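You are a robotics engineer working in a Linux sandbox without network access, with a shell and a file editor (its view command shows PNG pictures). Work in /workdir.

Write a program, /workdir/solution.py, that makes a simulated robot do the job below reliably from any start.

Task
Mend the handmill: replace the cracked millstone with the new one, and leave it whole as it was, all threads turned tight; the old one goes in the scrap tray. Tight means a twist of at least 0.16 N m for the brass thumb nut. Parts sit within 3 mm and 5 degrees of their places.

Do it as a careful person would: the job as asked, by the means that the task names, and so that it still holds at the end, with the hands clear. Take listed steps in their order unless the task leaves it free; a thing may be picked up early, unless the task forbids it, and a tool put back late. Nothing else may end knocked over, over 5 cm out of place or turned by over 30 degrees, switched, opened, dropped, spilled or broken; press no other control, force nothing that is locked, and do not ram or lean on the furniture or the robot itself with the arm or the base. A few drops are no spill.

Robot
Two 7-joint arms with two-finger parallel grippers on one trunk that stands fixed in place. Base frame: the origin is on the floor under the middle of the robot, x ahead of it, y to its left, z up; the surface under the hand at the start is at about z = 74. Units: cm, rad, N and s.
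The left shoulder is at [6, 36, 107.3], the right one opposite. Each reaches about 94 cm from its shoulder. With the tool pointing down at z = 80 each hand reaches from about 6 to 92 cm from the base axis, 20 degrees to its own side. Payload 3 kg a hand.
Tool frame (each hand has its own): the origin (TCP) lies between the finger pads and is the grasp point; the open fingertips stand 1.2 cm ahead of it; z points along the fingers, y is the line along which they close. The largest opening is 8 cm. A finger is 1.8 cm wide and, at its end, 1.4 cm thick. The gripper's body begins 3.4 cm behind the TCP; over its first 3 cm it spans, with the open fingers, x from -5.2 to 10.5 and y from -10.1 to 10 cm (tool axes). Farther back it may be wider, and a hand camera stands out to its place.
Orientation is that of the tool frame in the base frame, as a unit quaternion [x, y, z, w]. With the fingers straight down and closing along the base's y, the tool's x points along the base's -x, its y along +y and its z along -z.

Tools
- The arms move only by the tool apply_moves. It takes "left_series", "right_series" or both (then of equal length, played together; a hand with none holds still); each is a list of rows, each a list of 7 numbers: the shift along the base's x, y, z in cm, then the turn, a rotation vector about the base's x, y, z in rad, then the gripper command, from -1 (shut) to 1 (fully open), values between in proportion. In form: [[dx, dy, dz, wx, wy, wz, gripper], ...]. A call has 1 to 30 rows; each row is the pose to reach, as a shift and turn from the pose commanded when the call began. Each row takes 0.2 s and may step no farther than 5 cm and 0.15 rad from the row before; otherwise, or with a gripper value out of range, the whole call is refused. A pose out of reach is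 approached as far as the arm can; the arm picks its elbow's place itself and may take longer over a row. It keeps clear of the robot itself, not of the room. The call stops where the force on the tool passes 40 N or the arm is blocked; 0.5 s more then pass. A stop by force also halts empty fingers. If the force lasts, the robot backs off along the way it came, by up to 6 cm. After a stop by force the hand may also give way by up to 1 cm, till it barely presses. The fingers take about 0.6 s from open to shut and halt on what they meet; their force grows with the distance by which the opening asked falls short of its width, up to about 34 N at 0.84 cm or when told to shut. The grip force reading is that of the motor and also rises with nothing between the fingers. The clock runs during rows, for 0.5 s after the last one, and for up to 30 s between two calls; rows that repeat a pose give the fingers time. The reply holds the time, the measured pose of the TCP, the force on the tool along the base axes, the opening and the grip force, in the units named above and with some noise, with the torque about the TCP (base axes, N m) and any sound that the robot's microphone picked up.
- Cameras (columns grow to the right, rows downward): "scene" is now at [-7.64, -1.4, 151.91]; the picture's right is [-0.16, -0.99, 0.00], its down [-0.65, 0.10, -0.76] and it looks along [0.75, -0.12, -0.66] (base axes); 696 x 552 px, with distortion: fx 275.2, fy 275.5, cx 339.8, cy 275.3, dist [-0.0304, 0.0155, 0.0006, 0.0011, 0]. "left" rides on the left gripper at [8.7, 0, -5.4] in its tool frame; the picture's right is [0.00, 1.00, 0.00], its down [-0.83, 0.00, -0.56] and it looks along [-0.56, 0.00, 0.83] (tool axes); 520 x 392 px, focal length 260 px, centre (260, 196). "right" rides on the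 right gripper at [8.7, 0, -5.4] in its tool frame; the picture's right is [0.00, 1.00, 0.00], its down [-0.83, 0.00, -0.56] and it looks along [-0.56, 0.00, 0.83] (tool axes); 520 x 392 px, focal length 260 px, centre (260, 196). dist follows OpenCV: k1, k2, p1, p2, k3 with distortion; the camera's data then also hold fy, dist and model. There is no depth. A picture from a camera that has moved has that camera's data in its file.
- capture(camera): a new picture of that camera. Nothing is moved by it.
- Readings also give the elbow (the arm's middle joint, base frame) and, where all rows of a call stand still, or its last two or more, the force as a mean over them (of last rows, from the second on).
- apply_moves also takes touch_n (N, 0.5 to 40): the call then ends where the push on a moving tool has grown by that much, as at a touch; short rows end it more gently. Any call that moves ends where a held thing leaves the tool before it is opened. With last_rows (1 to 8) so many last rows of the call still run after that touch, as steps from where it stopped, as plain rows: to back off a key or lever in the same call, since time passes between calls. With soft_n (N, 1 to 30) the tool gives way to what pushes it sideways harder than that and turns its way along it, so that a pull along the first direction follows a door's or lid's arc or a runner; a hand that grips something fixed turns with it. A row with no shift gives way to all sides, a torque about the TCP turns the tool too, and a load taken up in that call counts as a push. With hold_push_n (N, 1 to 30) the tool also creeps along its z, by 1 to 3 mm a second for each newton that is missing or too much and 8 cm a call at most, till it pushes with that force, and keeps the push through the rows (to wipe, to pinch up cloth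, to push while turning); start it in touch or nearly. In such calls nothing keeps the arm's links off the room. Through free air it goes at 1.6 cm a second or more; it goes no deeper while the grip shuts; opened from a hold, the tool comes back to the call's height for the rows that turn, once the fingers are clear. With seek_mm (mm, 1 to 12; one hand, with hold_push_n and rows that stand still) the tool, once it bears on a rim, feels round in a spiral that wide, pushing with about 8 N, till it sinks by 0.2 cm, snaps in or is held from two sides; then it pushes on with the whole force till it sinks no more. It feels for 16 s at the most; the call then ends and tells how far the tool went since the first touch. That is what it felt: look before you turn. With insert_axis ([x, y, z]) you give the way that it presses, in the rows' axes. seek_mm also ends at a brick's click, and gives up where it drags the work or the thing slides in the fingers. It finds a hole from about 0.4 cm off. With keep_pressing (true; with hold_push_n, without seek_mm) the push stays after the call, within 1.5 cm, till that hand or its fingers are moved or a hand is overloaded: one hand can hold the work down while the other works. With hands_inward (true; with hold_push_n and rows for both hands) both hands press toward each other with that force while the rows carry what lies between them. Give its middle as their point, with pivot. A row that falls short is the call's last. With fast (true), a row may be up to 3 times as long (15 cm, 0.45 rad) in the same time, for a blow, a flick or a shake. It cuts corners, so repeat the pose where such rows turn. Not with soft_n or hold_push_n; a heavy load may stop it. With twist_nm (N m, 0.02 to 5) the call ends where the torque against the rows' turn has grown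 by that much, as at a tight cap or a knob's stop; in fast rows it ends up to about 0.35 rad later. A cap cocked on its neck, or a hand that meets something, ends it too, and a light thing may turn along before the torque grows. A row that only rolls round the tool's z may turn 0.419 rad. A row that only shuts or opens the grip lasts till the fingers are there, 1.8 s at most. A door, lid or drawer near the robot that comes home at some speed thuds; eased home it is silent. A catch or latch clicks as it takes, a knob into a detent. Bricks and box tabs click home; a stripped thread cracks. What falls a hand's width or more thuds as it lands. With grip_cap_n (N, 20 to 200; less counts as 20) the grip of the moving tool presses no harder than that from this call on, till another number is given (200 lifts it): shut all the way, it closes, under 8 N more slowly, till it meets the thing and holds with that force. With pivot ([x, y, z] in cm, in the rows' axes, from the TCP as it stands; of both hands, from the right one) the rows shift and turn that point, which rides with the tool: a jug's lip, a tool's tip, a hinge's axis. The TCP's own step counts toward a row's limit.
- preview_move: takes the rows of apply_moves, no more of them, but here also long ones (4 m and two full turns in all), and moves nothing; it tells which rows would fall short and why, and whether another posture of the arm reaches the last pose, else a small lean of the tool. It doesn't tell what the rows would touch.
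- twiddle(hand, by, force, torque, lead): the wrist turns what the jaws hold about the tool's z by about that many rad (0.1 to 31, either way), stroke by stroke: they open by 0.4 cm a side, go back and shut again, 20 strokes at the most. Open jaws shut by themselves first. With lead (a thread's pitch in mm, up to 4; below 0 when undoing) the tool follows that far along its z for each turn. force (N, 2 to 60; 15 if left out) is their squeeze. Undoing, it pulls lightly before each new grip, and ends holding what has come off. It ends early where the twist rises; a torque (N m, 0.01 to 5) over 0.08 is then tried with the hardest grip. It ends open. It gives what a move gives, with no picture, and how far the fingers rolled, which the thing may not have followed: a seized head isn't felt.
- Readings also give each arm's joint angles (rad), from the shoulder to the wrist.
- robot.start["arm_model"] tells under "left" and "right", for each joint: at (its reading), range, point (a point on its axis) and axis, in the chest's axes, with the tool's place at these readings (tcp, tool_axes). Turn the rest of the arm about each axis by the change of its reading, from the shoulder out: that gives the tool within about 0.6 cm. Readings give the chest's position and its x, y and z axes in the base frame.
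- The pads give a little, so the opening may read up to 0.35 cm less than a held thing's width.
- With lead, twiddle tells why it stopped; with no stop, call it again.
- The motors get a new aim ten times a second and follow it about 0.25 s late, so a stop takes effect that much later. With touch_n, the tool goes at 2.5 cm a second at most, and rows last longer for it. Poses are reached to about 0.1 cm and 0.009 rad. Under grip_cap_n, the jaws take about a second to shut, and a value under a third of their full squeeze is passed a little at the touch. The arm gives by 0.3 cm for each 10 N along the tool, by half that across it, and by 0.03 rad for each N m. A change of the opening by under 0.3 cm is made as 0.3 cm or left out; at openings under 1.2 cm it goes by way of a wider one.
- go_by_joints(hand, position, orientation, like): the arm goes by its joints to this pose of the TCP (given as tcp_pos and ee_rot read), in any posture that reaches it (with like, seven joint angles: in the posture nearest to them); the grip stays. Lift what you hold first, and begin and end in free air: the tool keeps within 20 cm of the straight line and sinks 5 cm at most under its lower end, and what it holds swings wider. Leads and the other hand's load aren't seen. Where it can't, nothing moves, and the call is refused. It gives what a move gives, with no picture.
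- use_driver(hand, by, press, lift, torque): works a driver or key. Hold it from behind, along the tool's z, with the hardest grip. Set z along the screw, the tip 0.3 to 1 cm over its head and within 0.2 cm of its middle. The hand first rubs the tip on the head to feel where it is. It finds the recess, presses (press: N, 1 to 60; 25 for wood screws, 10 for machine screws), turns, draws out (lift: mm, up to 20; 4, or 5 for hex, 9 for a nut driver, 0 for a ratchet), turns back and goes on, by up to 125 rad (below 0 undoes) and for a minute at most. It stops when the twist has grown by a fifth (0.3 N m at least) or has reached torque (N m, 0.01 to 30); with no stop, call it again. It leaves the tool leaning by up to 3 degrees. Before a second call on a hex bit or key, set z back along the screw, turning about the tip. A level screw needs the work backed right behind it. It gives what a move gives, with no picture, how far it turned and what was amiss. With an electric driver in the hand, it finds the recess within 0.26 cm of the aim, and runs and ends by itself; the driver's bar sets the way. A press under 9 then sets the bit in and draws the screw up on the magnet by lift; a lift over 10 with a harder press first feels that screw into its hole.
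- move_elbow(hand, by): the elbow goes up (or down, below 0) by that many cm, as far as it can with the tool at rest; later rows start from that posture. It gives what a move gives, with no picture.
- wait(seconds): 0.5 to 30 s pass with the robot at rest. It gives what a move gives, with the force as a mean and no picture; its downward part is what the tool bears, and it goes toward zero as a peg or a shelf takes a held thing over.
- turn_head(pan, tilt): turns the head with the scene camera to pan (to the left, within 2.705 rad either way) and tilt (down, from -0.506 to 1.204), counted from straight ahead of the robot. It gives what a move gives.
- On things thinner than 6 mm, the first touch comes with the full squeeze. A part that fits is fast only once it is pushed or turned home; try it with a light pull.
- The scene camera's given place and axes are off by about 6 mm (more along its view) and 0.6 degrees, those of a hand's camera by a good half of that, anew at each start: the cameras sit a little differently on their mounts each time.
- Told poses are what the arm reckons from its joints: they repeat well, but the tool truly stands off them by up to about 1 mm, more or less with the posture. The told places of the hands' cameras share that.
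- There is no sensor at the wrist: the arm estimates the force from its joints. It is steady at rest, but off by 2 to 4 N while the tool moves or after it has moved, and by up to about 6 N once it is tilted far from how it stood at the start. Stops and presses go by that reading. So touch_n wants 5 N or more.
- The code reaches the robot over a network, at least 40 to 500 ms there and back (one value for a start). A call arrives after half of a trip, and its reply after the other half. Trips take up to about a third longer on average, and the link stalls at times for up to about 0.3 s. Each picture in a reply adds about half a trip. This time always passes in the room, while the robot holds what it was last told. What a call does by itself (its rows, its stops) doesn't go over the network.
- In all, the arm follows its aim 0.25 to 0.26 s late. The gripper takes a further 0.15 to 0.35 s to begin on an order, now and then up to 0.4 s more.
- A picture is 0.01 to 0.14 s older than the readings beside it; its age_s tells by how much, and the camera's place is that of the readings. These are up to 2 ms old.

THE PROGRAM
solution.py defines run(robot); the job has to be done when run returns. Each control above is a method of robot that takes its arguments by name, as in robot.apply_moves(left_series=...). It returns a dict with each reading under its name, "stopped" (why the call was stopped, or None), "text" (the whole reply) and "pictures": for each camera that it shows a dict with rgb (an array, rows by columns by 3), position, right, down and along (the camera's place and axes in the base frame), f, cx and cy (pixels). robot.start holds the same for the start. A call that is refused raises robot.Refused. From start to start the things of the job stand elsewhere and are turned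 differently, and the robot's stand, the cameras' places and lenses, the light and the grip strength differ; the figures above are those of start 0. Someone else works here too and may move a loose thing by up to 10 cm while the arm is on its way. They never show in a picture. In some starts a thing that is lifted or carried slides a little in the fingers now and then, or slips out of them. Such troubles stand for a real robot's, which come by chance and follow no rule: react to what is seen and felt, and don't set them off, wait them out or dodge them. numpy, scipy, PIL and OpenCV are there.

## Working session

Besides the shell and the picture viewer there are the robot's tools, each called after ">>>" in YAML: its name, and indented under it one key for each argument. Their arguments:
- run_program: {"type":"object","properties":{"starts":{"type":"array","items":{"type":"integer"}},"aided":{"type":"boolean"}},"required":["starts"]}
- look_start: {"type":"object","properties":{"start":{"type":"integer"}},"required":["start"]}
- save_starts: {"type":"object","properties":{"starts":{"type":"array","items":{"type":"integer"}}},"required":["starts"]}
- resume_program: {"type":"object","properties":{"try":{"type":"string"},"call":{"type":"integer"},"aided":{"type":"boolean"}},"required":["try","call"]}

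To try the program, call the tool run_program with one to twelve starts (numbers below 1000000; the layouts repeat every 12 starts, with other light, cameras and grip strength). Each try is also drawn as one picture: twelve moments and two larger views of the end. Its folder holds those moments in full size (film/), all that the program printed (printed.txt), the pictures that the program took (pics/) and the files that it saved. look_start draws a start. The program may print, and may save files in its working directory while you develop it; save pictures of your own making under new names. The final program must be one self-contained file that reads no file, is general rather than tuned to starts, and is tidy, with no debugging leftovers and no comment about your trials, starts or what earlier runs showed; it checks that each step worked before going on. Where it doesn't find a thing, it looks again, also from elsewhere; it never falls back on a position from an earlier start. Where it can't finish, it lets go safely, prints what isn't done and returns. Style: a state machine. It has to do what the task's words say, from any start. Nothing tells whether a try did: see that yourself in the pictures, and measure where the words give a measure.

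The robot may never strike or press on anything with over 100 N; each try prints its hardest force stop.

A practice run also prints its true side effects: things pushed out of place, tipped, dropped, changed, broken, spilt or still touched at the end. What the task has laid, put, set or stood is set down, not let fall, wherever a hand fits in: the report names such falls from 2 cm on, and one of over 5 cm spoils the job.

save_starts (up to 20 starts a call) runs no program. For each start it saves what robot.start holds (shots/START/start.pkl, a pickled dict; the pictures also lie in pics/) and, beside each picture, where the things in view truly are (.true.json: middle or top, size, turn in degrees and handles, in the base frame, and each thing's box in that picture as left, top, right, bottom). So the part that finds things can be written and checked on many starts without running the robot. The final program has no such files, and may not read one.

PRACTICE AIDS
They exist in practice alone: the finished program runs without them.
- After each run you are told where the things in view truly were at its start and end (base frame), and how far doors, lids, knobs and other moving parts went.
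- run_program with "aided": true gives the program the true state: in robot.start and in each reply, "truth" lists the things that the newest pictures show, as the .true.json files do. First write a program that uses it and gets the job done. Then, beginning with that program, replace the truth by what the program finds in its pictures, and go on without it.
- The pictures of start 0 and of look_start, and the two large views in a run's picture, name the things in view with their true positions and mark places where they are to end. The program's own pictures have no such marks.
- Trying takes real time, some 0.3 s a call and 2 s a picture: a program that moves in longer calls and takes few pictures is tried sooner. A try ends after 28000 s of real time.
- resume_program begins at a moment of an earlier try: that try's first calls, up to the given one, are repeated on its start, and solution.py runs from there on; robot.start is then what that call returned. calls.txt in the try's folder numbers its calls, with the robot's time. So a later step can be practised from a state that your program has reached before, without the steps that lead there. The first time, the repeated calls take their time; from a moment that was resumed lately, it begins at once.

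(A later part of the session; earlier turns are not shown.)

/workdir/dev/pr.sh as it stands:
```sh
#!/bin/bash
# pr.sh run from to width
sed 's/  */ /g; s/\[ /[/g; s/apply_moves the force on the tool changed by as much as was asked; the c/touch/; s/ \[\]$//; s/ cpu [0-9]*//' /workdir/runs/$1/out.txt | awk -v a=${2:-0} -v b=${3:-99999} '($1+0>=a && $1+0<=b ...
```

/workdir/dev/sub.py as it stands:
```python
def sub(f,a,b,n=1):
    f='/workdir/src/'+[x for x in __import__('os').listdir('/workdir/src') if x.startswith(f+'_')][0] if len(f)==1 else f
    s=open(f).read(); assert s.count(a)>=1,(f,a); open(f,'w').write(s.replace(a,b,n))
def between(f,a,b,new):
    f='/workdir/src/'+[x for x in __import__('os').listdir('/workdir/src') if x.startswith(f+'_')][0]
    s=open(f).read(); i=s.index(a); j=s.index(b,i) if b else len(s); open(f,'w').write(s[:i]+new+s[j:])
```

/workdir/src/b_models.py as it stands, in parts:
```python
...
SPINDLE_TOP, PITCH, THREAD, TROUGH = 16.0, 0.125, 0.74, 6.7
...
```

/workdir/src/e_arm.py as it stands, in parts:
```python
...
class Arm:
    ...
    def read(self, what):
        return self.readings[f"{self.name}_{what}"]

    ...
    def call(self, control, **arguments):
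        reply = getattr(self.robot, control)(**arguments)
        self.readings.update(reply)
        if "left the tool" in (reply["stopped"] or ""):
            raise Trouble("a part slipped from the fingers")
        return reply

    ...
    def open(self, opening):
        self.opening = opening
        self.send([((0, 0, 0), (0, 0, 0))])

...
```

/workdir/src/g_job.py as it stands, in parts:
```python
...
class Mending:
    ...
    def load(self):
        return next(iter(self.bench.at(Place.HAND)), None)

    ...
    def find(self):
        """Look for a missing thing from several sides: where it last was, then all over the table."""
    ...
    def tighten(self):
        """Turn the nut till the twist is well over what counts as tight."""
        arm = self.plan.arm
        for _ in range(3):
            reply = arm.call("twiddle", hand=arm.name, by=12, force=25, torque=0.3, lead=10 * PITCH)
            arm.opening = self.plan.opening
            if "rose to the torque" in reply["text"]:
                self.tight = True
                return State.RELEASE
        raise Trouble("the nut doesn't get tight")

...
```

```bash
cd /workdir && cat dev/footer.py | head -90
```

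```text
# ======== development logging (not part of the final program)
import resource, pickle, sys, time, traceback
np.set_printoptions(suppress=True, precision=2, linewidth=200)
TN = {'thumb nut': 'brass thumb nut', 'hopper': 'tin handmill hopper', 'crank': 'wooden handmill crank', 'cracked stone': 'cracked millstone', 'new stone': 'new millstone', 'scrap tray': 'scrap tray'}
LIMIT = 1800
class Spy:
    def __init__(s, r):
        s.r = r; s.start = r.start; s.Refused = r.Refused; s.n = 0; s.t = 0; s.log = []; s.truth = {}; s.note(r.start); s.last = dict(r.start); s.hook = None
    def note(s, o):
        for t in o.get('truth') or []: s.truth[t['name']] = (s.n, t)
    def __getattr__(s, name):
        def f(**k):
            if s.t > LIMIT: raise SystemError('time limit')
            fake = s.hook and s.hook(name, k)
            o = getattr(s.r, name)(**k)
            if fake: o['stopped'] = 'TEST: the held thing left the tool'
            s.n += 1; s.note(o); s.t = o.get('t', s.t); s.last.update(o)
            s.log.append((s.n, name, k, {a: b for a, b in o.items() if a != 'pictures'}))
            h = k.get('hand') or ('left' if 'left_series' in k else 'right')
            if o.get('stopped'): say('    stop', name, o['stopped'][:60], np.array(o[h + '_tcp_pos']), 'F', o[h + '_contact_force'], [l for l in o['text'].split('\n') if 'rolled' in l])
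            for l in o['text'].split('\n'):
                if l.startswith('heard') or 'approached as far' in l: say('    ', l.replace('out of reach, approached as far as the arm can', 'fall short')[:150])
            return o
        return f
def say(*a): print(SPY.n, '%.0f' % SPY.t, *a, file=OUT, flush=True)
def err(th, T=None):
    T = th.pose if T is None else T
    if T is None: return 'None'
    m = apply(T, th.shape.middle); s = '%s yaw %.1f tilt %.1f' % (m, np.degrees(yaw_of(T)), np.degrees(tilt_of(T)))
    n, t = SPY.truth.get(TN.get(th.name), (0, None))
    if t: s += ' | err(%d) %s yaw %.1f tt %s' % (SPY.n - n, m - t['centre'], np.degrees(wrap(yaw_of(T) - np.radians(t['yaw']), th.period or 1e-6)), t['tilt'])
    return s
def wrapm(cls, name, after=None, before=None):
    f = getattr(cls, name) if cls else globals()[name]
    def g(*a, **k):
        if before: before(*a, **k)
        try: r = f(*a, **k)
        except Exception as e:
            if before: say('  !!', repr(e))
            raise
        if after: after(r, *a, **k)
        return r
    setattr(cls, name, g) if cls else globals().__setitem__(name, g)
LAST = {}
def snapshot(job):
    b = job.bench
    return dict(things={t.name: (t.pose, t.place.name, t.first_yaw, t.fallen) for t in b.things}, z=b.z, mounts={a.name: a.mount for a in job.arms}, tight=job.tight, openings={a.name: a.opening for a in job.arms},
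                top=b.top, table=b.table.pieces[0].top[:, :2] if b.top is not None else None, clutter=[c.pieces[0].top[:, :2] for c, _ in b.clutter],
                plan=job.plan and (job.plan.arm.name, job.plan.part.name, job.plan.grasp, job.plan.width, job.plan.opening, job.plan.aim.name, job.plan.goal))
def restore(job, d):
    b = job.bench
    for t in b.things: t.pose, p, t.first_yaw, t.fallen = (*d['things'][t.name], False)[:4]; t.place = Place[p]
    b.z, b.top, job.tight = d['z'], d['top'], d['tight']
    if b.top is not None: b.table = Shape(WOOD, upright_prism(d['table'], -4, 0))
    b.clutter = [(Shape(UNKNOWN, upright_prism(c, 0, 28)), level(z=b.z)) for c in d['clutter']]
    for a in job.arms: a.mount = d['mounts'][a.name]; a.opening = d['openings'][a.name]
    p = d['plan']
    if p: job.plan = Plan([a for a in job.arms if a.name == p[0]][0], [t for t in b.things if t.name == p[1]][0], *p[2:5], Place[p[5]], p[6])
STATES = []
def instrument():
    for st in State:
        if hasattr(Mending, st.name.lower()):
            wrapm(Mending, st.name.lower(), before=lambda j, st=st: (say(st.name, 'cpu %.0f' % time.process_time(), *(['mem', resource.getrusage(0).ru_maxrss // 1024] if st.name == 'INSPECT' else [])), LAST.update(state=st.name, job=j), STATES.append((SPY.n, st.name, snapshot(j)))))
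    wrapm(None, 'fit', lambda r, *a, **k: LAST.update(sup=r[1].mean()))
    wrapm(None, 'presence', lambda r, *a, **k: LAST.update(ag=[r]))
    wrapm(Bench, 'confirm', lambda r, b, t, *a: say('  confirm', t.name, r, t.place.name, 'sup %.2f ag %.2f' % (LAST['sup'], LAST['ag'][0]), err(t)))
    wrapm(Bench, 'locate', lambda r, b, t, *a, **k: say('  locate', t.name, r[1], 'sup %.2f ag %.2f' % (LAST.get('sup', 0), LAST.get('ag', [0])[0]), err(t, r[0])))
    wrapm(Bench, 'fit_mill', lambda r, b, *a, **k: say('  mill', b.mill.pose[:3, 3], 'sup %.2f' % r[1], *(difference(np.eye(4), r[0]) * np.array([[1], [57.3]]) if k else '')))
    wrapm(Mending, 'check_load', lambda r, j: say('  held', j.plan.grasp[:3, 3], 'w', j.plan.arm.width, 'sup %.2f' % LAST['sup'], err(j.plan.part)))
    wrapm(None, 'best_plan', lambda p, b, part, aim, *a: say('  plan', part.name, aim.name, p and '%s pick %s put %s g %s op %.1f tip %.0f cpu_ %.0f' % (p.arm.name, p.arm.coordinates(part.pose @ p.grasp)[[0,1,2,3,4,6]], p.arm.coordinates(p.goal @ p.grasp)[[0,1,2,3,4,6]], p.grasp[:3,3], p.opening, np.degrees(tilt_of(p.goal)), time.process_time())))
    def saved(v, arm):
        pickle.dump(dict(pic=SPY.last['pictures'][arm.name], hand=arm.name, truth=SPY.last.get('truth'), read={k: x for k, x in SPY.last.items() if k != 'pictures'}, snap=snapshot(LAST['job'])), open('%03d_%s.pkl' % (SPY.n, LAST['state'].lower().replace('_', '')), 'wb'))
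    wrapm(Arm, 'look', saved)
def experiment(job): pass
def run(robot):
    global SPY, OUT
    OUT = open('out.txt', 'w'); SPY = Spy(robot); instrument()
    try:
        job = Mending(SPY); experiment(job); job.run()
    except Exception: traceback.print_exc(file=OUT); print(traceback.format_exc()[-600:])
    finally:
        OUT.flush(); pickle.dump(SPY.log, open('log.pkl', 'wb')); pickle.dump(STATES, open('states.pkl', 'wb'))
```

```bash
cd /workdir && python3 - <<'E'
import pickle,glob
for r in ['018_start16','018_start21','018_start15','018_start12']:
    L=pickle.load(open(f'runs/{r}/log.pkl','rb'))
    last=None
    rows=[]
    for n,name,k,o in L:
        for t in o.get('truth') or []:
            if t['name']=='brass thumb nut':
                s=(t['centre'],t['yaw'],t['tilt'])
                if s!=last: rows.append((n,name,s)); last=s
    print(r, rows[:2], '...', *rows[-5:], sep='\n   ')
print([t for t in o.get('truth') or []][:1], [k for k in o])
L=pickle.load(open(f'runs/018_start21/log.pkl','rb'))
print([o['text'][-330:] for n,name,k,o in L if name=='twiddle'])
E
```

```text
018_start16
   [(1, 'apply_moves', ([73.0, 0.0, 89.7], -90.0, 0)), (32, 'apply_moves', ([73.0, 0.0, 89.8], 53.0, 0))]
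   ...
   (293, 'apply_moves', ([73.0, 0.0, 90.2], 143.0, 0))
   (297, 'apply_moves', ([73.0, 0.0, 90.1], -149.0, 0))
   (303, 'apply_moves', ([73.0, 0.0, 90.0], -83.0, 0))
   (307, 'apply_moves', ([73.0, 0.0, 89.9], -16.0, 0))
   (311, 'twiddle', ([73.0, 0.0, 89.7], -59.0, 0))
018_start21
   [(1, 'apply_moves', ([73.0, 0.0, 89.7], -90.0, 0)), (32, 'apply_moves', ([73.0, 0.0, 89.8], 51.0, 0))]
   ...
   (259, 'apply_moves', ([73.0, 0.0, 90.2], 129.0, 0))
   (263, 'apply_moves', ([73.0, 0.0, 90.1], -165.0, 0))
   (269, 'apply_moves', ([73.0, 0.0, 90.0], -98.0, 0))
   (273, 'apply_moves', ([73.0, 0.0, 89.9], -30.0, 0))
   (279, 'twiddle', ([73.0, 0.0, 89.7], -76.0, 0))
018_start15
   [(1, 'apply_moves', ([73.0, 0.0, 89.7], -90.0, 0)), (35, 'apply_moves', ([73.0, 0.0, 89.8], 52.0, 0))]
   ...
   (318, 'apply_moves', ([73.0, 0.0, 90.2], 140.0, 0))
   (323, 'apply_moves', ([73.0, 0.0, 90.1], -153.0, 0))
   (327, 'apply_moves', ([73.0, 0.0, 90.0], -86.0, 0))
   (331, 'apply_moves', ([73.0, 0.0, 89.9], -19.0, 0))
   (337, 'twiddle', ([73.0, 0.0, 89.7], -63.0, 0))
018_start12
   [(1, 'apply_moves', ([73.0, -5.0, 89.7], -90.0, 0)), (32, 'apply_moves', ([73.0, -5.0, 89.8], 48.0, 0))]
   ...
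   (305, 'apply_moves', ([73.0, -5.0, 90.2], 144.0, 0))
   (309, 'apply_moves', ([73.0, -5.0, 90.1], -149.0, 0))
   (316, 'apply_moves', ([73.0, -5.0, 90.0], -82.0, 0))
   (320, 'apply_moves', ([73.0, -5.0, 89.9], -16.0, 0))
   (324, 'twiddle', ([73.0, -5.0, 89.7], -58.0, 0))
[{'name': 'new millstone', 'centre': [73.0, -5.0, 81.2], 'size': [11.2, 11.2, 4.4], 'yaw': 180.0, 'tilt': 0, 'foot_top_z': [79.0, 83.4]}] ['stopped', 'text', 't', 'left_tcp_pos', 'left_ee_rot', 'left_contact_force', 'left_ft_torque', 'left_grip_width', 'left_gripper_force', 'left_joint angles', 'left_elbow', 'right_tcp_pos', 'right_ee_rot', 'right_contact_force', 'right_ft_torque', 'right_grip_width', 'right_gripper_force', 'right_joint angles', 'right_elbow', "right joints allow a turn about the tool's z of", 'chest position', 'chest axes', 'head pan, tilt', 'truth']
['\nright_joint angles: [0.07, -0.298, 0.012, 2.232, 0.009, 1.211, 0.082]\nright_elbow: [4.59, -35.99, 139.9]\nchest position: [-0.0, 0.0, 107.29]\nchest axes: [[1.0, 0.0, 0.0], [0.0, 1.0, 0.0], [0.0, 0.0, 1.0]]\nhead pan, tilt: [0.173, 0.538]\nfingers rolled: 6.807\nstrokes: 4\nstopped: the twist at the wrist rose to the torque asked for']
```

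```bash
cd /workdir && python3 - <<'E'
import pickle,glob
for r in sorted(glob.glob('runs/01[78]_start*')):
    try: L=pickle.load(open(f'{r}/log.pkl','rb'))
    except Exception as e: continue
    for i,(n,name,k,o) in enumerate(L):
        if name=='twiddle':
            h=k['hand']; p=L[i-1][3]
            print(r[5:],n,h,'grip',p[h+'_gripper_force'],'tz before',p[h+'_ft_torque'][2],'after',o[h+'_ft_torque'][2],[l for l in o['text'].split('\n') if 'rolled' in l or 'strokes' in l], bool(o['stopped']))
E
cat > solution.py <<'E'
import numpy as np
def run(robot):
    h='left' if abs(robot.start['left_tcp_pos'][2]-90)<2 else 'right'
    def nut(o): return [t['yaw'] for t in o.get('truth') or [] if t['name']=='brass thumb nut']
    def mv(a,g): return robot.apply_moves(**{h+'_series':[[0,0,0,0,0,a,g]]*2})
    def steps(tag,a,g,n):
        out=[]
        for i in range(n):
            o=mv(a,g); out.append('%.2f%s'%(o[h+'_ft_torque'][2],nut(o)))
        print(tag,o[h+'_gripper_force'],o[h+'_joint angles'][6],' '.join(out).replace('.0]',']'))
    steps('free ccw',0.03,0.1,4)
    steps('free cw',-0.03,0.1,4)
    mv(0,-1); mv(0,-1)
    steps('grip cw',-0.02,-1,10)
    mv(0,0.1); mv(0,-1); mv(0,-1)
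    steps('grip ccw',0.02,-1,25)
    steps('grip cw',-0.02,-1,32)
    mv(0,0.1)
E
```

```text
017_start204 305 left grip 36.3 tz before -0.3 after -0.21 ['fingers rolled: 7.33', 'strokes: 4'] True
017_start205 303 left grip 36.2 tz before 0.09 after 0.06 ['fingers rolled: 7.051', 'strokes: 4'] True
017_start206 306 left grip 39.3 tz before 0.18 after 0.05 ['fingers rolled: 6.929', 'strokes: 4'] True
017_start207 362 right grip 33.2 tz before -0.05 after -0.26 ['fingers rolled: 6.65', 'strokes: 4'] True
017_start209 297 right grip 42.2 tz before 0.03 after -0.03 ['fingers rolled: 7.086', 'strokes: 5'] True
017_start209 553 right grip 42.0 tz before 0.05 after 0.09 ['fingers rolled: 6.632', 'strokes: 5'] True
017_start210 288 left grip 42.5 tz before 0.07 after 0.09 ['fingers rolled: 6.824', 'strokes: 4'] True
017_start211 308 left grip 30.6 tz before -0.32 after -0.2 ['fingers rolled: 7.069', 'strokes: 5'] True
017_start212 297 left grip 34.2 tz before -0.28 after -0.07 ['fingers rolled: 7.994', 'strokes: 4'] True
017_start213 301 left grip 37.4 tz before 0.01 after -0.14 ['fingers rolled: 6.807', 'strokes: 4'] True
017_start214 299 left grip 35.2 tz before -0.23 after -0.07 ['fingers rolled: 9.896', 'strokes: 9'] False
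017_start214 300 left grip 0.1 tz before -0.07 after -0.18 ['fingers rolled: 3.944', 'strokes: 4'] True
017_start215 374 left grip 44.0 tz before 0.07 after 0.06 ['fingers rolled: 6.807', 'strokes: 4'] True
018_start12 324 left grip 36.4 tz before 0.1 after -0.06 ['fingers rolled: 7.069', 'strokes: 5'] True
018_start14 445 left grip 41.8 tz before -0.01 after 0.13 ['fingers rolled: 6.824', 'strokes: 4'] True
018_start15 337 left grip 34.9 tz before -0.05 after -0.01 ['fingers rolled: 6.824', 'strokes: 4'] True
018_start16 311 left grip 44.5 tz before -0.1 after 0.1 ['fingers rolled: 12.008', 'strokes: 6'] False
018_start16 312 left grip 0.1 tz before 0.1 after 0.09 ['fingers rolled: 12.008', 'strokes: 5'] False
018_start16 313 left grip 0.0 tz before 0.09 after -0.03 ['fingers rolled: 12.008', 'strokes: 5'] False
018_start16 335 right grip 45.0 tz before 0.06 after 0.13 ['fingers rolled: 12.008', 'strokes: 6'] False
018_start16 336 right grip 0.0 tz before 0.13 after 0.05 ['fingers rolled: 4.416', 'strokes: 5'] True
018_start17 348 right grip 30.5 tz before -0.12 after -0.15 ['fingers rolled: 7.191', 'strokes: 4'] True
018_start19 366 left grip 39.3 tz before 0.05 after -0.08 ['fingers rolled: 7.191', 'strokes: 4'] True
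018_start21 279 left grip 31.1 tz before -0.07 after 0.02 ['fingers rolled: 6.807', 'strokes: 4'] True
```

>>> resume_program:
  try: "018_start16"
  call: 311
  aided: true

```text
start 16: the program ran to its end; ended at 834 s after 81 calls; force stops 0; side effects: none; picture: runs/019_start16/film.png
truly, at the start (base frame, cm): new millstone middle [67.0, 22.8, 76.2], turned -60.0 degrees; wooden handmill crank middle [73.0, -3.0, 84.9], turned -90.0 degrees; tin handmill hopper middle [73.0, 0.0, 85.8], turned -90.0 degrees; brass thumb nut middle [73.0, 0.0, 89.7], turned -90.0 degrees; cracked millstone middle [73.0, 0.0, 81.2], turned -90.0 degrees; scrap top [70.7, -30.0, 74.4], turned -89.0 degrees; scrap tray middle [70.7, -30.0, 75.3], turned -89.0 degrees
truly, at the end (base frame, cm): new millstone middle [72.9, 0.0, 81.2], turned -180.0 degrees; wooden handmill crank middle [73.0, -3.0, 84.9], turned -89.0 degrees; tin handmill hopper middle [73.0, 0.0, 85.8], turned -89.0 degrees; brass thumb nut middle [73.0, 0.0, 89.7], turned -59.0 degrees; cracked millstone middle [70.5, -29.8, 76.6], turned -112.0 degrees; scrap top [70.7, -30.0, 74.4], turned -89.0 degrees; handmill leaflet middle [97.6, -10.0, 87.3], turned -89.0 degrees; scrap tray middle [70.7, -30.0, 75.3], turned -89.0 degrees
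free ccw 0.1 -0.616 0.01[-59] -0.04[-59] 0.07[-59] -0.02[-59]
free cw 0.0 -0.724 -0.03[-59] -0.05[-59] -0.04[-59] -0.02[-59]
grip cw 45.2 -0.895 0.25[-59] 0.37[-59] 0.25[-59] 0.35[-59] 0.37[-59] 0.37[-59] 0.23[-59] 0.34[-59] 0.32[-59] 0.41[-59]
grip ccw 45.2 -0.447 -0.28[-59] -0.33[-59] -0.28[-59] -0.29[-59] -0.34[-59] -0.32[-58] -0.45[-57] -0.37[-56] -0.29[-55] -0.28[-54] -0.32[-53] -0.22[-52] -0.21[-51] -0.25[-50] -0.20[-49] -0.21[-48] -0.29[-46] -0.25[-45] -0.31[-44] -0.31[-43] -0.27[-42] -0.11[-40] -0.16[-40] -0.10[-38] -0.11[-37]
grip cw 45.1 -1.038 0.16[-38] 0.13[-39] 0.21[-40] 0.13[-41] 0.26[-42] 0.11[-44] 0.17[-45] 0.21[-46] 0.30[-47] 0.17[-48] 0.18[-49] 0.19[-50] 0.23[-51] 0.35[-52] 0.29[-54] 0.17[-55] 0.08[-56] 0.12[-57] 0.15[-58] 0.23[-59] 0.37[-59] 0.24[-59] 0.25[-59] 0.44[-59] 0.39[-59] 0.41[-59] 0.28[-59] 0.36[-59] 0.22[-59] 0.24[-59] 0.16[-59] 0.11[-59]
```

```bash
cd /workdir && python3 - <<'E'
import pickle,glob
L=pickle.load(open('runs/017_start214/log.pkl','rb'))
for n,name,k,o in L:
    if name=='twiddle': print(n,o['t'],o['text'][o['text'].find('head pan'):], [k for k in o if 'left' not in k and 'right' not in k])
print(L[297][3]['t'])
E
cat > solution.py <<'E'
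import numpy as np
def run(robot):
    h='left' if abs(robot.start['left_tcp_pos'][2]-90)<2 else 'right'
    def nut(o): return [t['yaw'] for t in o.get('truth') or [] if t['name']=='brass thumb nut']
    def mv(a,g): return robot.apply_moves(**{h+'_series':[[0,0,0,0,0,a,g]]*2})
    def steps(tag,a,g,n):
        out=[]
        for i in range(n):
            o=mv(a,g); t=[robot.wait(seconds=0.5)[h+'_ft_torque'][2] for _ in range(8)]
            out.append('%.2f%s'%(np.mean(t),nut(o)))
        print(tag,o[h+'_gripper_force'],o[h+'_joint angles'][6],'sd %.3f'%np.std(t),' '.join(out).replace('.0]',']'))
    mv(1.0,0.1)
    steps('free ccw',0.03,0.1,3)
    steps('free cw',-0.03,0.1,3)
    mv(0,-1); mv(0,-1)
    steps('grip cw',-0.05,-1,6)
    mv(0,0.1); mv(0,-1); mv(0,-1)
    steps('grip ccw',0.06,-1,16)
    steps('grip cw',-0.06,-1,20)
    mv(0,0.1)
E
```

```text
299 608.0 head pan, tilt: [-0.073, 0.752]
fingers rolled: 9.896
strokes: 9 ['stopped', 'text', 't', 'chest position', 'chest axes', 'head pan, tilt', 'fingers rolled', 'strokes']
300 647.6 head pan, tilt: [-0.073, 0.752]
fingers rolled: 3.944
strokes: 4
stopped: the twist at the wrist rose to the torque asked for ['stopped', 'text', 't', 'chest position', 'chest axes', 'head pan, tilt', 'fingers rolled', 'strokes']
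546.9
```

>>> resume_program:
  try: "018_start17"
  call: 348
  aided: true

```text
start 17: the program crashed; ended at 672 s after 1 calls; force stops 0; side effects: none; picture: runs/020_start17/film.png
truly, at the start (base frame, cm): new millstone middle [78.3, 10.0, 76.2], turned 59.0 degrees; wooden handmill crank middle [73.0, -13.0, 84.9], turned -90.0 degrees; tin handmill hopper middle [73.0, -10.0, 85.8], turned -90.0 degrees; brass thumb nut middle [73.0, -10.0, 89.7], turned -90.0 degrees; cracked millstone middle [73.0, -10.0, 81.2], turned -90.0 degrees; scrap top [73.8, -40.4, 74.4], turned -94.0 degrees
truly, at the end (base frame, cm): new millstone middle [73.0, -10.0, 81.2], turned -90.0 degrees; wooden handmill crank middle [73.1, -13.0, 84.9], turned -90.0 degrees; tin handmill hopper middle [72.9, -10.0, 85.8], turned -91.0 degrees; brass thumb nut middle [73.0, -10.0, 89.7], turned -79.0 degrees; cracked millstone middle [74.1, -41.0, 76.6], turned -116.0 degrees; scrap top [73.8, -40.4, 74.4], turned -94.0 degrees; handmill leaflet middle [102.1, 2.5, 87.3], turned -90.0 degrees; scrap tray middle [73.8, -40.4, 75.3], turned -94.0 degrees
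Traceback (most recent call last):
  File "solution.py", line 12, in run
    mv(1.0,0.1)
    ~~^^^^^^^^^
  File "solution.py", line 5, in mv
    def mv(a,g): return robot.apply_moves(**{h+'_series':[[0,0,0,0,0,a,g]]*2})
                        ~~~~~~~~~~~~~~~~~^^^^^^^^^^^^^^^^^^^^^^^^^^^^^^^^^^^^^
Refused: row 1 steps farther than a row can; nothing moved
```

```bash
cd /workdir && sed -i 's/    mv(1.0,0.1)/    [mv(0.35,0.1) for _ in range(3)]/' solution.py
```

```text
(no output)
```

>>> resume_program:
  try: "018_start17"
  call: 348
  aided: true

```text
start 17: the program ran to its end; ended at 1137 s after 441 calls; force stops 0; side effects: none; picture: runs/021_start17/film.png
truly, at the start (base frame, cm): new millstone middle [78.3, 10.0, 76.2], turned 59.0 degrees; wooden handmill crank middle [73.0, -13.0, 84.9], turned -90.0 degrees; tin handmill hopper middle [73.0, -10.0, 85.8], turned -90.0 degrees; brass thumb nut middle [73.0, -10.0, 89.7], turned -90.0 degrees; cracked millstone middle [73.0, -10.0, 81.2], turned -90.0 degrees; scrap top [73.8, -40.4, 74.4], turned -94.0 degrees
truly, at the end (base frame, cm): new millstone middle [73.0, -10.0, 81.2], turned -90.0 degrees; wooden handmill crank middle [73.1, -13.0, 84.9], turned -90.0 degrees; tin handmill hopper middle [72.9, -10.0, 85.8], turned -91.0 degrees; brass thumb nut middle [73.0, -10.0, 89.7], turned -83.0 degrees; cracked millstone middle [74.1, -41.0, 76.6], turned -116.0 degrees; scrap top [73.8, -40.4, 74.4], turned -94.0 degrees; handmill leaflet middle [102.1, 2.5, 87.3], turned -90.0 degrees; scrap tray middle [73.8, -40.4, 75.3], turned -94.0 degrees
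free ccw 0.1 -1.203 sd 0.008 -0.09[-79] -0.10[-79] -0.14[-79]
free cw 0.2 -1.124 sd 0.011 -0.13[-79] -0.18[-79] -0.11[-79]
grip cw 30.9 -0.859 sd 0.034 0.18[-81] 0.17[-83] 0.16[-83] 0.14[-83] 0.00[-83] 0.14[-83]
grip ccw 31.2 -1.737 sd 0.006 -0.21[-80] -0.20[-77] -0.16[-74] -0.12[-70] -0.10[-67] 0.04[-63] 0.11[-60] 0.07[-57] 0.06[-53] 0.02[-49] 0.08[-46] -0.00[-43] -0.01[-39] -0.03[-36] 0.00[-32] -0.02[-29]
grip cw 31.0 -0.628 sd 0.087 -0.08[-32] -0.11[-36] -0.09[-39] -0.06[-43] -0.08[-46] -0.09[-50] -0.17[-53] -0.09[-56] -0.03[-60] 0.07[-63] 0.11[-66] 0.10[-70] 0.10[-73] 0.12[-77] 0.10[-80] 0.10[-83] 0.30[-84] 0.22[-83] 0.17[-83] -0.07[-83]
```

```bash
cd /workdir && cat > solution.py <<'E'
import numpy as np
def run(robot):
    h='left' if abs(robot.start['left_tcp_pos'][2]-90)<2 else 'right'
    def nut(o): return [t['yaw'] for t in o.get('truth') or [] if t['name']=='brass thumb nut']
    for tq in (0.25,0.25,0.25,0.3,0.3,0.6):
        o=robot.twiddle(hand=h,by=12,force=60,torque=tq,lead=1.25)
        print(tq,o['t'],o['fingers rolled'],o['strokes'],o['stopped'],nut(o),o[h+'_tcp_pos'],[l for l in o['text'].split('\n') if 'heard' in l])
E
```

```text
(no output)
```

>>> resume_program:
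  try: "018_start17"
  call: 347
  aided: true

```text
start 17: the program ran to its end; ended at 788 s after 6 calls; force stops 0; side effects: none; picture: runs/022_start17/film.png
truly, at the start (base frame, cm): new millstone middle [78.3, 10.0, 76.2], turned 59.0 degrees; wooden handmill crank middle [73.0, -13.0, 84.9], turned -90.0 degrees; tin handmill hopper middle [73.0, -10.0, 85.8], turned -90.0 degrees; brass thumb nut middle [73.0, -10.0, 89.7], turned -90.0 degrees; cracked millstone middle [73.0, -10.0, 81.2], turned -90.0 degrees; scrap top [73.8, -40.4, 74.4], turned -94.0 degrees
truly, at the end (base frame, cm): new millstone middle [73.0, -10.0, 81.2], turned -90.0 degrees; wooden handmill crank middle [73.1, -13.0, 84.9], turned -90.0 degrees; tin handmill hopper middle [72.9, -10.0, 85.8], turned -91.0 degrees; brass thumb nut middle [73.0, -10.0, 89.7], turned -83.0 degrees; cracked millstone middle [74.1, -41.0, 76.6], turned -116.0 degrees; scrap top [73.8, -40.4, 74.4], turned -94.0 degrees; handmill leaflet middle [102.1, 2.5, 87.3], turned -90.0 degrees; scrap tray middle [73.8, -40.4, 75.3], turned -94.0 degrees
0.25 672.5 6.65 4 the twist at the wrist rose to the torque asked for [-78.0] [73.04, -10.05, 90.42] []
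0.25 685.5 0.035 2 the twist at the wrist rose to the torque asked for [-80.0] [73.04, -10.04, 90.43] []
0.25 698.5 0.035 2 the twist at the wrist rose to the torque asked for [-82.0] [73.04, -10.04, 90.43] []
0.3 711.8 0.017 2 the twist at the wrist rose to the torque asked for [-83.0] [73.05, -10.04, 90.44] []
0.3 724.9 0.017 2 the twist at the wrist rose to the torque asked for [-82.0] [73.06, -10.02, 90.45] []
0.6 787.6 12.008 6 None [-83.0] [73.04, -10.08, 90.47] []
```

>>> resume_program:
  try: "018_start16"
  call: 310
  aided: true

```text
start 16: the program ran to its end; ended at 823 s after 6 calls; force stops 0; side effects: none; picture: runs/023_start16/film.png
truly, at the start (base frame, cm): new millstone middle [67.0, 22.8, 76.2], turned -60.0 degrees; wooden handmill crank middle [73.0, -3.0, 84.9], turned -90.0 degrees; tin handmill hopper middle [73.0, 0.0, 85.8], turned -90.0 degrees; brass thumb nut middle [73.0, 0.0, 89.7], turned -90.0 degrees; cracked millstone middle [73.0, 0.0, 81.2], turned -90.0 degrees; scrap top [70.7, -30.0, 74.4], turned -89.0 degrees; scrap tray middle [70.7, -30.0, 75.3], turned -89.0 degrees
truly, at the end (base frame, cm): new millstone middle [72.9, 0.0, 81.2], turned -180.0 degrees; wooden handmill crank middle [73.0, -3.0, 84.9], turned -89.0 degrees; tin handmill hopper middle [73.0, 0.0, 85.8], turned -89.0 degrees; brass thumb nut middle [73.0, 0.0, 89.7], turned -59.0 degrees; cracked millstone middle [70.5, -29.8, 76.6], turned -112.0 degrees; scrap top [70.7, -30.0, 74.4], turned -89.0 degrees; handmill leaflet middle [97.6, -10.0, 87.3], turned -89.0 degrees; scrap tray middle [70.7, -30.0, 75.3], turned -89.0 degrees
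0.25 704.5 6.807 4 the twist at the wrist rose to the torque asked for [-51.0] [72.98, -0.08, 90.09] []
0.25 717.8 0.035 2 the twist at the wrist rose to the torque asked for [-54.0] [72.98, -0.1, 90.09] []
0.25 731.2 0.035 2 the twist at the wrist rose to the torque asked for [-56.0] [72.97, -0.09, 90.08] []
0.3 744.7 0.017 2 the twist at the wrist rose to the torque asked for [-57.0] [72.96, -0.07, 90.09] []
0.3 758.5 0.017 2 the twist at the wrist rose to the torque asked for [-58.0] [72.94, -0.13, 90.07] []
0.6 822.5 12.008 6 None [-59.0] [73.03, 0.03, 90.03] []
```

```bash
cd /workdir && python3 - <<'E'
exec(open('dev/sub.py').read())
sub('g','''        """Turn the nut till the twist is well over what counts as tight."""
        arm = self.plan.arm
        for _ in range(3):
            reply = arm.call("twiddle", hand=arm.name, by=12, force=25, torque=0.3, lead=10 * PITCH)
            arm.opening = self.plan.opening
            if "rose to the torque" in reply["text"]:''','''        """Turn the nut till it withstands a twist well over the 0.16 N m that count as tight."""
        arm = self.plan.arm
        for _ in range(5):
            reply = arm.call("twiddle", hand=arm.name, by=12, force=60, torque=0.25, lead=10 * PITCH)
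            arm.opening = self.plan.opening
            if "rose to the torque" in reply["text"] and reply["fingers rolled"] < 0.3:''')
E
dev/pr.sh 018_start13 280 310 170 | grep -E "plan |locate|!!|False|TEST DROP|short"; echo; dev/pr.sh 018_start22 70 490 150 | grep -E "plan |locate|!!|False|TEST DROP|short" | head -40; echo;  dev/pr.sh 018_start14 70 230 150 | grep -E "plan |locate|!!|False|TEST DROP|short|heard" | head -40
```

```text
284 498 TEST DROP thumb nut [72.65 16.8 91.61]
285 502 !! Trouble('a part slipped from the fingers')
294 513 locate thumb nut True sup 0.67 ag 1.74 [91.56 31.65 75.24] yaw -18.9 tilt 84.3 | err(0) [0.56 -0.15 -0.36] yaw 0.0 tt 90
302 535 locate thumb nut True sup 0.44 ag 1.23 [91. 31.76 75.48] yaw -19.5 tilt 91.0 | err(0) [-0. -0.04 -0.12] yaw 0.0 tt 90
305 546 plan thumb nut TABLE None

72 138 TEST DROP thumb nut [74.71 5.99 91.86]
73 141 !! Trouble('a part slipped from the fingers')
82 153 locate thumb nut True sup 0.55 ag 1.44 [74.53 7.46 77.18] yaw 69.9 tilt 91.7 | err(0) [0.03 -0.04 -0.02] yaw 0.0 tt 90
85 166 plan thumb nut TABLE None
87 166 plan hopper TABLE left pick [72.99 -0.06 87.59 0. -0. -1.18] put [78. 18. 78.88 -0. -0. -1.18] g [0. 0. 4.9] op 2.7 tip 0 cpu_ 25
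107 211 plan thumb nut TABLE None
108 211 plan crank TABLE right pick [72.96 -8.11 87.31 -0. -0. -0. ] put [78.95 -41.98 80.18 -0. 0. -1.57] g [8. 0. 6.2] op 4.4 tip 0 cpu_ 35
130 258 plan thumb nut TABLE None
132 258 plan cracked stone TABLE left pick [72.44 0.04 82.94 -0. -0.63 -3.14] put [80. 37.38 77.93 0.63 -0. -1.57] g [-0. -0.62 3.95] op 7.0 tip 0 cpu
158 314 plan thumb nut TABLE left pick [74.33 6.55 78.12 -0. -0. -1.78] put [78.25 27.24 75.92 -0.47 0.08 1.37] g [-0.91 -0.12 -0.11] op 4.0 tip 64 cp
162 328 confirm thumb nut False UNKNOWN sup 0.34 ag 0.90 [74.53 7.46 77.18] yaw 69.9 tilt 91.7 | err(0) [0.03 -0.04 -0.02] yaw 0.0 tt 90
169 339 locate thumb nut True sup 0.47 ag 1.14 [73.21 8.6 76.51] yaw 45.7 tilt 67.0 | err(0) [-1.29 1.1 -0.69] yaw -0.0 tt 90
173 352 plan thumb nut TABLE left pick [73.15 6.69 77.21 -0. -0. -1.6 ] put [73.38 49.98 76.69 -0.03 -0.48 -0.03] g [-0.04 -0.12 2.89] op 4.0 tip 39 c
179 370 plan thumb nut TABLE None
180 370 plan hopper TABLE left pick [77.9 17.95 78.83 -0. -0. -1.18] put [78. 18. 78.88 -0. -0. -1.18] g [0. 0. 4.9] op 2.7 tip 0 cpu_ 72
200 408 plan thumb nut TABLE None
201 408 plan hopper TABLE left pick [78.02 18.02 78.84 -0. -0. -1.19] put [78. 18. 78.88 -0. -0. -1.19] g [0. 0. 4.9] op 2.7 tip 0 cpu_ 80
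221 446 plan thumb nut TABLE None
222 446 plan hopper TABLE left pick [78.01 18.08 78.8 -0. -0. -1.21] put [78. 18. 78.88 -0. -0. -1.21] g [0. 0. 4.9] op 2.7 tip 0 cpu_ 89
244 485 plan thumb nut TABLE None
245 485 plan hopper TABLE left pick [77.95 18.05 78.82 -0. -0. -1.21] put [78. 18. 78.88 -0. -0. -1.21] g [0. 0. 4.9] op 2.7 tip 0 cpu_ 97
265 522 plan thumb nut TABLE None
266 522 plan hopper TABLE left pick [78.03 17.99 78.82 -0. -0. -1.22] put [78. 18. 78.88 -0. -0. -1.22] g [0. 0. 4.9] op 2.7 tip 0 cpu_ 106
285 559 plan thumb nut TABLE None
286 559 plan hopper TABLE left pick [77.97 18.01 78.82 -0. -0. -1.22] put [78. 18. 78.88 -0. -0. -1.22] g [0. 0. 4.9] op 2.7 tip 0 cpu_ 114
305 596 plan thumb nut TABLE None
306 596 plan hopper TABLE left pick [77.99 18. 78.83 -0. -0. -0.84] put [78. 18. 78.88 -0. -0. -0.84] g [0. 0. 4.9] op 2.7 tip 0 cpu_ 122
328 636 plan thumb nut TABLE None
329 636 plan hopper TABLE left pick [78.03 17.97 78.82 -0. -0. -1.22] put [78. 18. 78.88 -0. -0. -1.22] g [0. 0. 4.9] op 2.7 tip 0 cpu_ 130
348 673 plan thumb nut TABLE None
349 673 plan hopper TABLE left pick [77.93 18.01 78.8 -0. -0. -1.21] put [78. 18. 78.88 -0. -0. -1.21] g [0. 0. 4.9] op 2.7 tip 0 cpu_ 138
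359 693 TEST DROP hopper [77.91 17.96 84.6 ]
360 695 !! Trouble('a part slipped from the fingers')
369 710 locate hopper True sup 0.43 ag 1.21 [83.28 18.44 76.89] yaw 62.1 tilt 62.8 | err(0) [-0.02 -0.06 -0.11] yaw -29.9 tt 63
373 723 plan hopper TABLE left pick [85.33 18.75 78.87 -0.15 -0.17 0.01] put [77.93 17.26 80.17 -0.7 0.07 -1.66] g [-0.32 0.77 5.75] op 4.2 tip 32 cpu
390 757 confirm hopper False UNKNOWN sup 0.12 ag 0.35 [78.16 19.63 77.85] yaw -27.9 tilt 0.0 | err(0) [0.16 1.93 0.65] yaw -29.9 tt 40
397 769 locate hopper True sup 0.54 ag 1.44 [77.93 17.65 76.94] yaw 2.7 tilt 39.8 | err(0) [-0.07 -0.05 -0.26] yaw 0.7 tt 40
401 783 plan hopper TABLE left pick [77.86 16.43 78.4 0.38 -0.06 -1.54] put [78. 18. 78.88 -0.31 -0.01 -1.52] g [0. 0. 4.9] op 2.7 tip 0 cpu_ 160
423 822 plan thumb nut TABLE None
424 822 plan hopper TABLE left pick [78.03 18.02 78.82 -0. -0. -1.12] put [78. 18. 78.88 -0. -0. -1.12] g [0. 0. 4.9] op 2.7 tip 0 cpu_ 170

73 157 TEST DROP thumb nut [73.31 1.33 93.57]
74 160 !! Trouble('a part slipped from the fingers')
83 174 locate thumb nut True sup 0.66 ag 1.68 [73.34 2.35 87.49] yaw 167.0 tilt 154.6 | err(0) [-0.16 0.05 -0.11] yaw 0.0 tt 154
88 187 plan thumb nut TABLE right pick [73.15 1.73 88.48 0.95 -0.45 0.95] put [72.19 -43.16 75.71 0.94 0.16 -1.41] g [0.07 -0.16 -0.32] op 4.0 tip 90 
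95 221 confirm thumb nut False UNKNOWN sup 0.00 ag 0.00 [73.35 2.36 87.52] yaw 162.7 tilt 154.5 | err(0) [-0.15 0.06 -0.08] yaw -0.0 tt 154
95 221 !! Trouble('the thumb nut is no longer where it was')
105 244 locate thumb nut True sup 0.64 ag 1.66 [73.34 2.35 87.51] yaw 167.2 tilt 154.2 | err(0) [-0.16 0.05 -0.09] yaw 0.0 tt 154
113 258 plan thumb nut TABLE left pick [73.1 2.34 88.67 -0.46 -0.33 -1.33] put [71.04 38.68 75.71 -0.55 -0.78 2.53] g [0.2 0.49 -0.21] op 4.0 tip 72 c
125 300 TEST DROP thumb nut [72.16 17.55 86.12]
126 305 heard: thud
126 305 !! Trouble('a part slipped from the fingers')
135 323 locate thumb nut True sup 0.67 ag 1.74 [79.23 13.5 74.81] yaw 156.7 tilt 180.0 | err(0) [-0.17 0. 0.01] yaw 0.0 tt 180
141 337 plan thumb nut TABLE left pick [79.09 14.01 75.87 -0.91 -0.25 1.84] put [79.32 26.7 76.31 -0.34 -0.33 -0.8 ] g [-0.49 0.2 -0.21] op 5.5 tip 98
153 369 plan thumb nut TABLE left pick [79.12 14.09 75.87 -0.89 -0.3 1.9 ] put [75.03 32.09 76.32 -0.05 -0.48 -0.1 ] g [-0.2 -0.49 -0.21] op 5.5 tip 9
164 405 !! Trouble('a part slipped from the fingers')
176 434 locate thumb nut True sup 0.68 ag 1.76 [78.93 13.43 74.8 ] yaw -90.0 tilt 180.0 | err(0) [-0.17 0.13 0. ] yaw -0.0 tt 180
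182 448 plan thumb nut TABLE left pick [78.83 13.74 75.8 -0.3 -0.1 -1.23] put [72.33 38.79 76.31 -0.88 0.36 1.18] g [-0.12 -0.3 -0.15] op 5.5 tip 108 
203 506 confirm thumb nut False UNKNOWN sup 0.07 ag 0.35 [72.33 38.75 76.8 ] yaw 179.9 tilt 0.0 | err(0) [-0.77 -1.75 2. ] yaw 0.0 tt 0
210 519 locate thumb nut True sup 0.72 ag 1.85 [73.04 40.51 74.8 ] yaw 179.9 tilt 0.0 | err(0) [-0.06 0.01 -0. ] yaw 0.0 tt 0
215 531 plan hopper TABLE left pick [72.91 -0.02 87.66 0. 0. -1.18] put [80. 20. 78.86 0. -0. 0.39] g [0. 0. 4.9] op 2.7 tip 0 cpu_ 109
```

```bash
cd /workdir && cat dev/t13.py dev/t14.py dev/data.py | cut -c1-220; dev/pr.sh 018_start22 158 180 150 | grep -v " mill "
```

```text
exec(open('/workdir/dev/data.py').read())
class FakeRobot:
    start=pickle.load(open('/workdir/shots/0/start.pkl','rb')); n=0
    def preview_move(s,**k): assert len(list(k.values())[0])<=30; FakeRobot.n+=1; return {'text':''}
def mkjob(run,state='DECIDE',k=0):
    job=Mending(FakeRobot()); job.make_way=lambda *a:None
    job.bench=snapbench([s for n,name,s in pickle.load(open(f'/workdir/runs/{run}/states.pkl','rb')) if name==state][k]); return job
def show(p): return '%s>%s %s g%s op%.1f %s -> %s tip %.0f'%(p.part.name[:7],p.aim.name,p.arm.name[0],p.grasp[:3,3],p.opening,p.arm.coordinates(p.part.pose@p.grasp)[[3,4,6]],p.arm.coordinates(p.goal@p.grasp)[[0,1,3,4,6]]
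if __name__=='__main__':
  for i in sys.argv[1:]:
    job=mkjob('011_start'+i); b=job.bench; out=[]
    for _ in range(10):
        t0=time.time(); FakeRobot.n=0; st=job.decide(); p=job.plan
        if st is not State.APPROACH: break
        c=p.arm.coordinates(p.goal@p.grasp)
        out.append('%s>%s %s(%.0f,%.0f) l%.0f %.0fs/%d'%(p.part.name[:5],p.aim.name[:2],p.arm.name[0],c[0],c[1],np.degrees(norm(c[3:6])),time.time()-t0,FakeRobot.n)); b.put(p.part,p.goal,[]); job.tight=True
    print(i,st.name,' '.join(out))
__name__='x'
exec(open('/workdir/dev/t13.py').read())
def rest(part,x,y,R,z=74):
    P=pose((x,y,0),R.as_rotvec())@pose(-part.shape.middle); return raised(P,z-apply(P,part.shape.skin)[:,2].min())
E=lambda s,*a:Rotation.from_euler(s,a,degrees=True)
CASES=[('nut',E('xz',178,40)),('nut',E('xz',90,70)),('hopper',E('xz',157,20)),('hopper',E('zxz',30,63,100)),('crank',E('yz',151,50)),('crank',E('xz',-112.6,10)),('old',E('xz',179,10)),('nut',None)]
for name,R in [CASES[int(i)] for i in sys.argv[1:]]:
    job=mkjob('011_start2'); b=job.bench; part=getattr(b,name)
    if R is None:
        b,vs=loadn('010_start7',95,97,99); job.bench=b; part=b.nut; T,s=b.locate(part,vs,True); print(apply(T,NUT.middle),np.degrees(tilt_of(T)),s); b.put(part,T,[])
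    else: b.put(part,rest(part,72,42,R),[])
    t0=time.time(); FakeRobot.n=0; st=job.decide()
    print(name,'%.0f'%np.degrees(tilt_of(part.pose)),st.name,job.plan and show(job.plan),'%.0fs/%d'%(time.time()-t0,FakeRobot.n),flush=True)
import glob,pickle,time,sys
import numpy as np
np.set_printoptions(suppress=True,precision=2,linewidth=200)
for f in sorted(glob.glob('/workdir/src/[a-z]_*.py')): exec(open(f).read())
NAMES={'brass thumb nut':'NUT','tin handmill hopper':'HOPPER','wooden handmill crank':'CRANK','cracked millstone':'STONE','new millstone':'STONE','scrap tray':'TRAY'}
def truepose(t):
    sh=globals()[NAMES[t['name']]]
    return sh,level(*t['centre'],np.radians(t['yaw']))@pose(-sh.middle)
def load(f,mount=np.eye(4)):
    d=pickle.load(open(f,'rb')); h=d['hand']; r=d['read']
    v=View(d['pic'],mount[h] if isinstance(mount,dict) else mount,pose(r[h+'_tcp_pos'],Rotation.from_quat(r[h+'_ee_rot']).as_rotvec()),r[h+'_grip_width'])
    v.hand=h; v.truth={t['name']:t for t in d['truth'] or []}; v.file=f
    return v
def overlay(v,things,scale=2,crop=None,gamma=0.7):
    im=cv2.resize((255*(v.rgb/255.)**gamma).astype(np.uint8),None,fx=scale,fy=scale,interpolation=cv2.INTER_CUBIC)
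    for i,(s,T) in enumerate(things):
        _,px,_=v.outline(s,T,things[:i]+things[i+1:])
        for p in (px+0.5)*scale-0.5: cv2.circle(im,(int(round(p[0]*8)),int(round(p[1]*8))),6,[(0,255,0),(0,255,255),(255,0,255),(255,255,0),(0,0,255)][i%5],-1,cv2.LINE_AA,3)
    if crop: im=im[int(crop[1]*scale):int(crop[3]*scale),int(crop[0]*scale):int(crop[2]*scale)]
    return im
def sheet(ims,cols,f='/tmp/m.png'):
    while len(ims)%cols: ims=ims+[0*ims[0]]
    cv2.imwrite(f,np.vstack([np.hstack(ims[i:i+cols]) for i in range(0,len(ims),cols)])[:,:,::-1])
def whole(M): return [(FRAME,M),(STONE,M@level(0,0,5)),(CRANK,M@level(0,0,7.2)),(HOPPER,M@level(0,0,8.8)),(NUT,M@level(0,0,14.9))]
RUNS=['007_start7','008_start0','008_start1','008_start2','008_start4','008_start5']
SEAT={'STONE':5,'CRANK':7.2,'HOPPER':8.8,'NUT':14.87}
def dataset(runs=RUNS,tags=None):
    cams=pickle.load(open('/workdir/dev/dims.pkl','rb'))[1]
    for r in runs:
        log=pickle.load(open(f'/workdir/runs/{r}/log.pkl','rb'))
        c=[t for t in log[0][3]['truth'] if 'nut' in t['name']][0]['centre']; M=level(c[0],c[1],74,-np.pi/2)
        mount={h:pose(cams[r,h][:3],cams[r,h][3:6]) for h in('left','right')}
        for f in sorted(glob.glob(f'/workdir/runs/{r}/[0-9]*.pkl')):
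            tag=f.split('_')[-1][:-4]
            if tags and tag not in tags: continue
            v=load(f,mount); v.tag=tag; v.run=r; v.M=M; v.things={'frame':(FRAME,M)}; v.name=r[-6:]+'/'+f.split('/')[-1][:-4]
            for n,t in v.truth.items():
                if n in NAMES: v.things[n]=truepose(t)
            yield v
def snapbench(d):
    b=Bench()
    for t in b.things: t.pose,p,t.first_yaw=d['things'][t.name][:3]; t.place=Place[p]
    b.z,b.top=d['z'],d['top']
    if b.top is not None: b.table=Shape(WOOD,upright_prism(d['table'],-4,0))
    b.clutter=[(Shape(UNKNOWN,upright_prism(c,0,28)),level(z=b.z)) for c in d['clutter']]
    return b
def loadn(run,*ns):
    vs=[]
    for n in ns:
        f=glob.glob(f'/workdir/runs/{run}/{n:03d}_*.pkl')[0]; snap=pickle.load(open(f,'rb'))['snap']
        vs.append(load(f,snap['mounts']))
    return snapbench(snap),vs
PAL=np.uint8([(200,170,120),(128,128,255),(255,0,0),(255,255,0),(100,50,0),(0,0,0)])
0 0 SURVEY
158 314 plan thumb nut TABLE left pick [74.33 6.55 78.12 -0. -0. -1.78] put [78.25 27.24 75.92 -0.47 0.08 1.37] g [-0.91 -0.12 -0.11] op 4.0 tip 64 cp
158 314 APPROACH
162 328 confirm thumb nut False UNKNOWN sup 0.34 ag 0.90 [74.53 7.46 77.18] yaw 69.9 tilt 91.7 | err(0) [0.03 -0.04 -0.02] yaw 0.0 tt 90
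162 328 DECIDE
162 328 FIND
169 339 locate thumb nut True sup 0.47 ag 1.14 [73.21 8.6 76.51] yaw 45.7 tilt 67.0 | err(0) [-1.29 1.1 -0.69] yaw -0.0 tt 90
169 339 DECIDE
173 352 plan thumb nut TABLE left pick [73.15 6.69 77.21 -0. -0. -1.6 ] put [73.38 49.98 76.69 -0.03 -0.48 -0.03] g [-0.04 -0.12 2.89] op 4.0 tip 39 c
173 352 APPROACH
177 365 confirm thumb nut True ASTRAY sup 0.55 ag 1.18 [73.28 7.91 75.14] yaw -55.6 tilt 127.3 | err(0) [-1.22 0.41 -2.06] yaw 0.0 tt 90
177 365 DECIDE
179 370 plan thumb nut TABLE None
180 370 plan hopper TABLE left pick [77.9 17.95 78.83 -0. -0. -1.18] put [78. 18. 78.88 -0. -0. -1.18] g [0. 0. 4.9] op 2.7 tip 0 cpu_ 72
180 370 APPROACH
```

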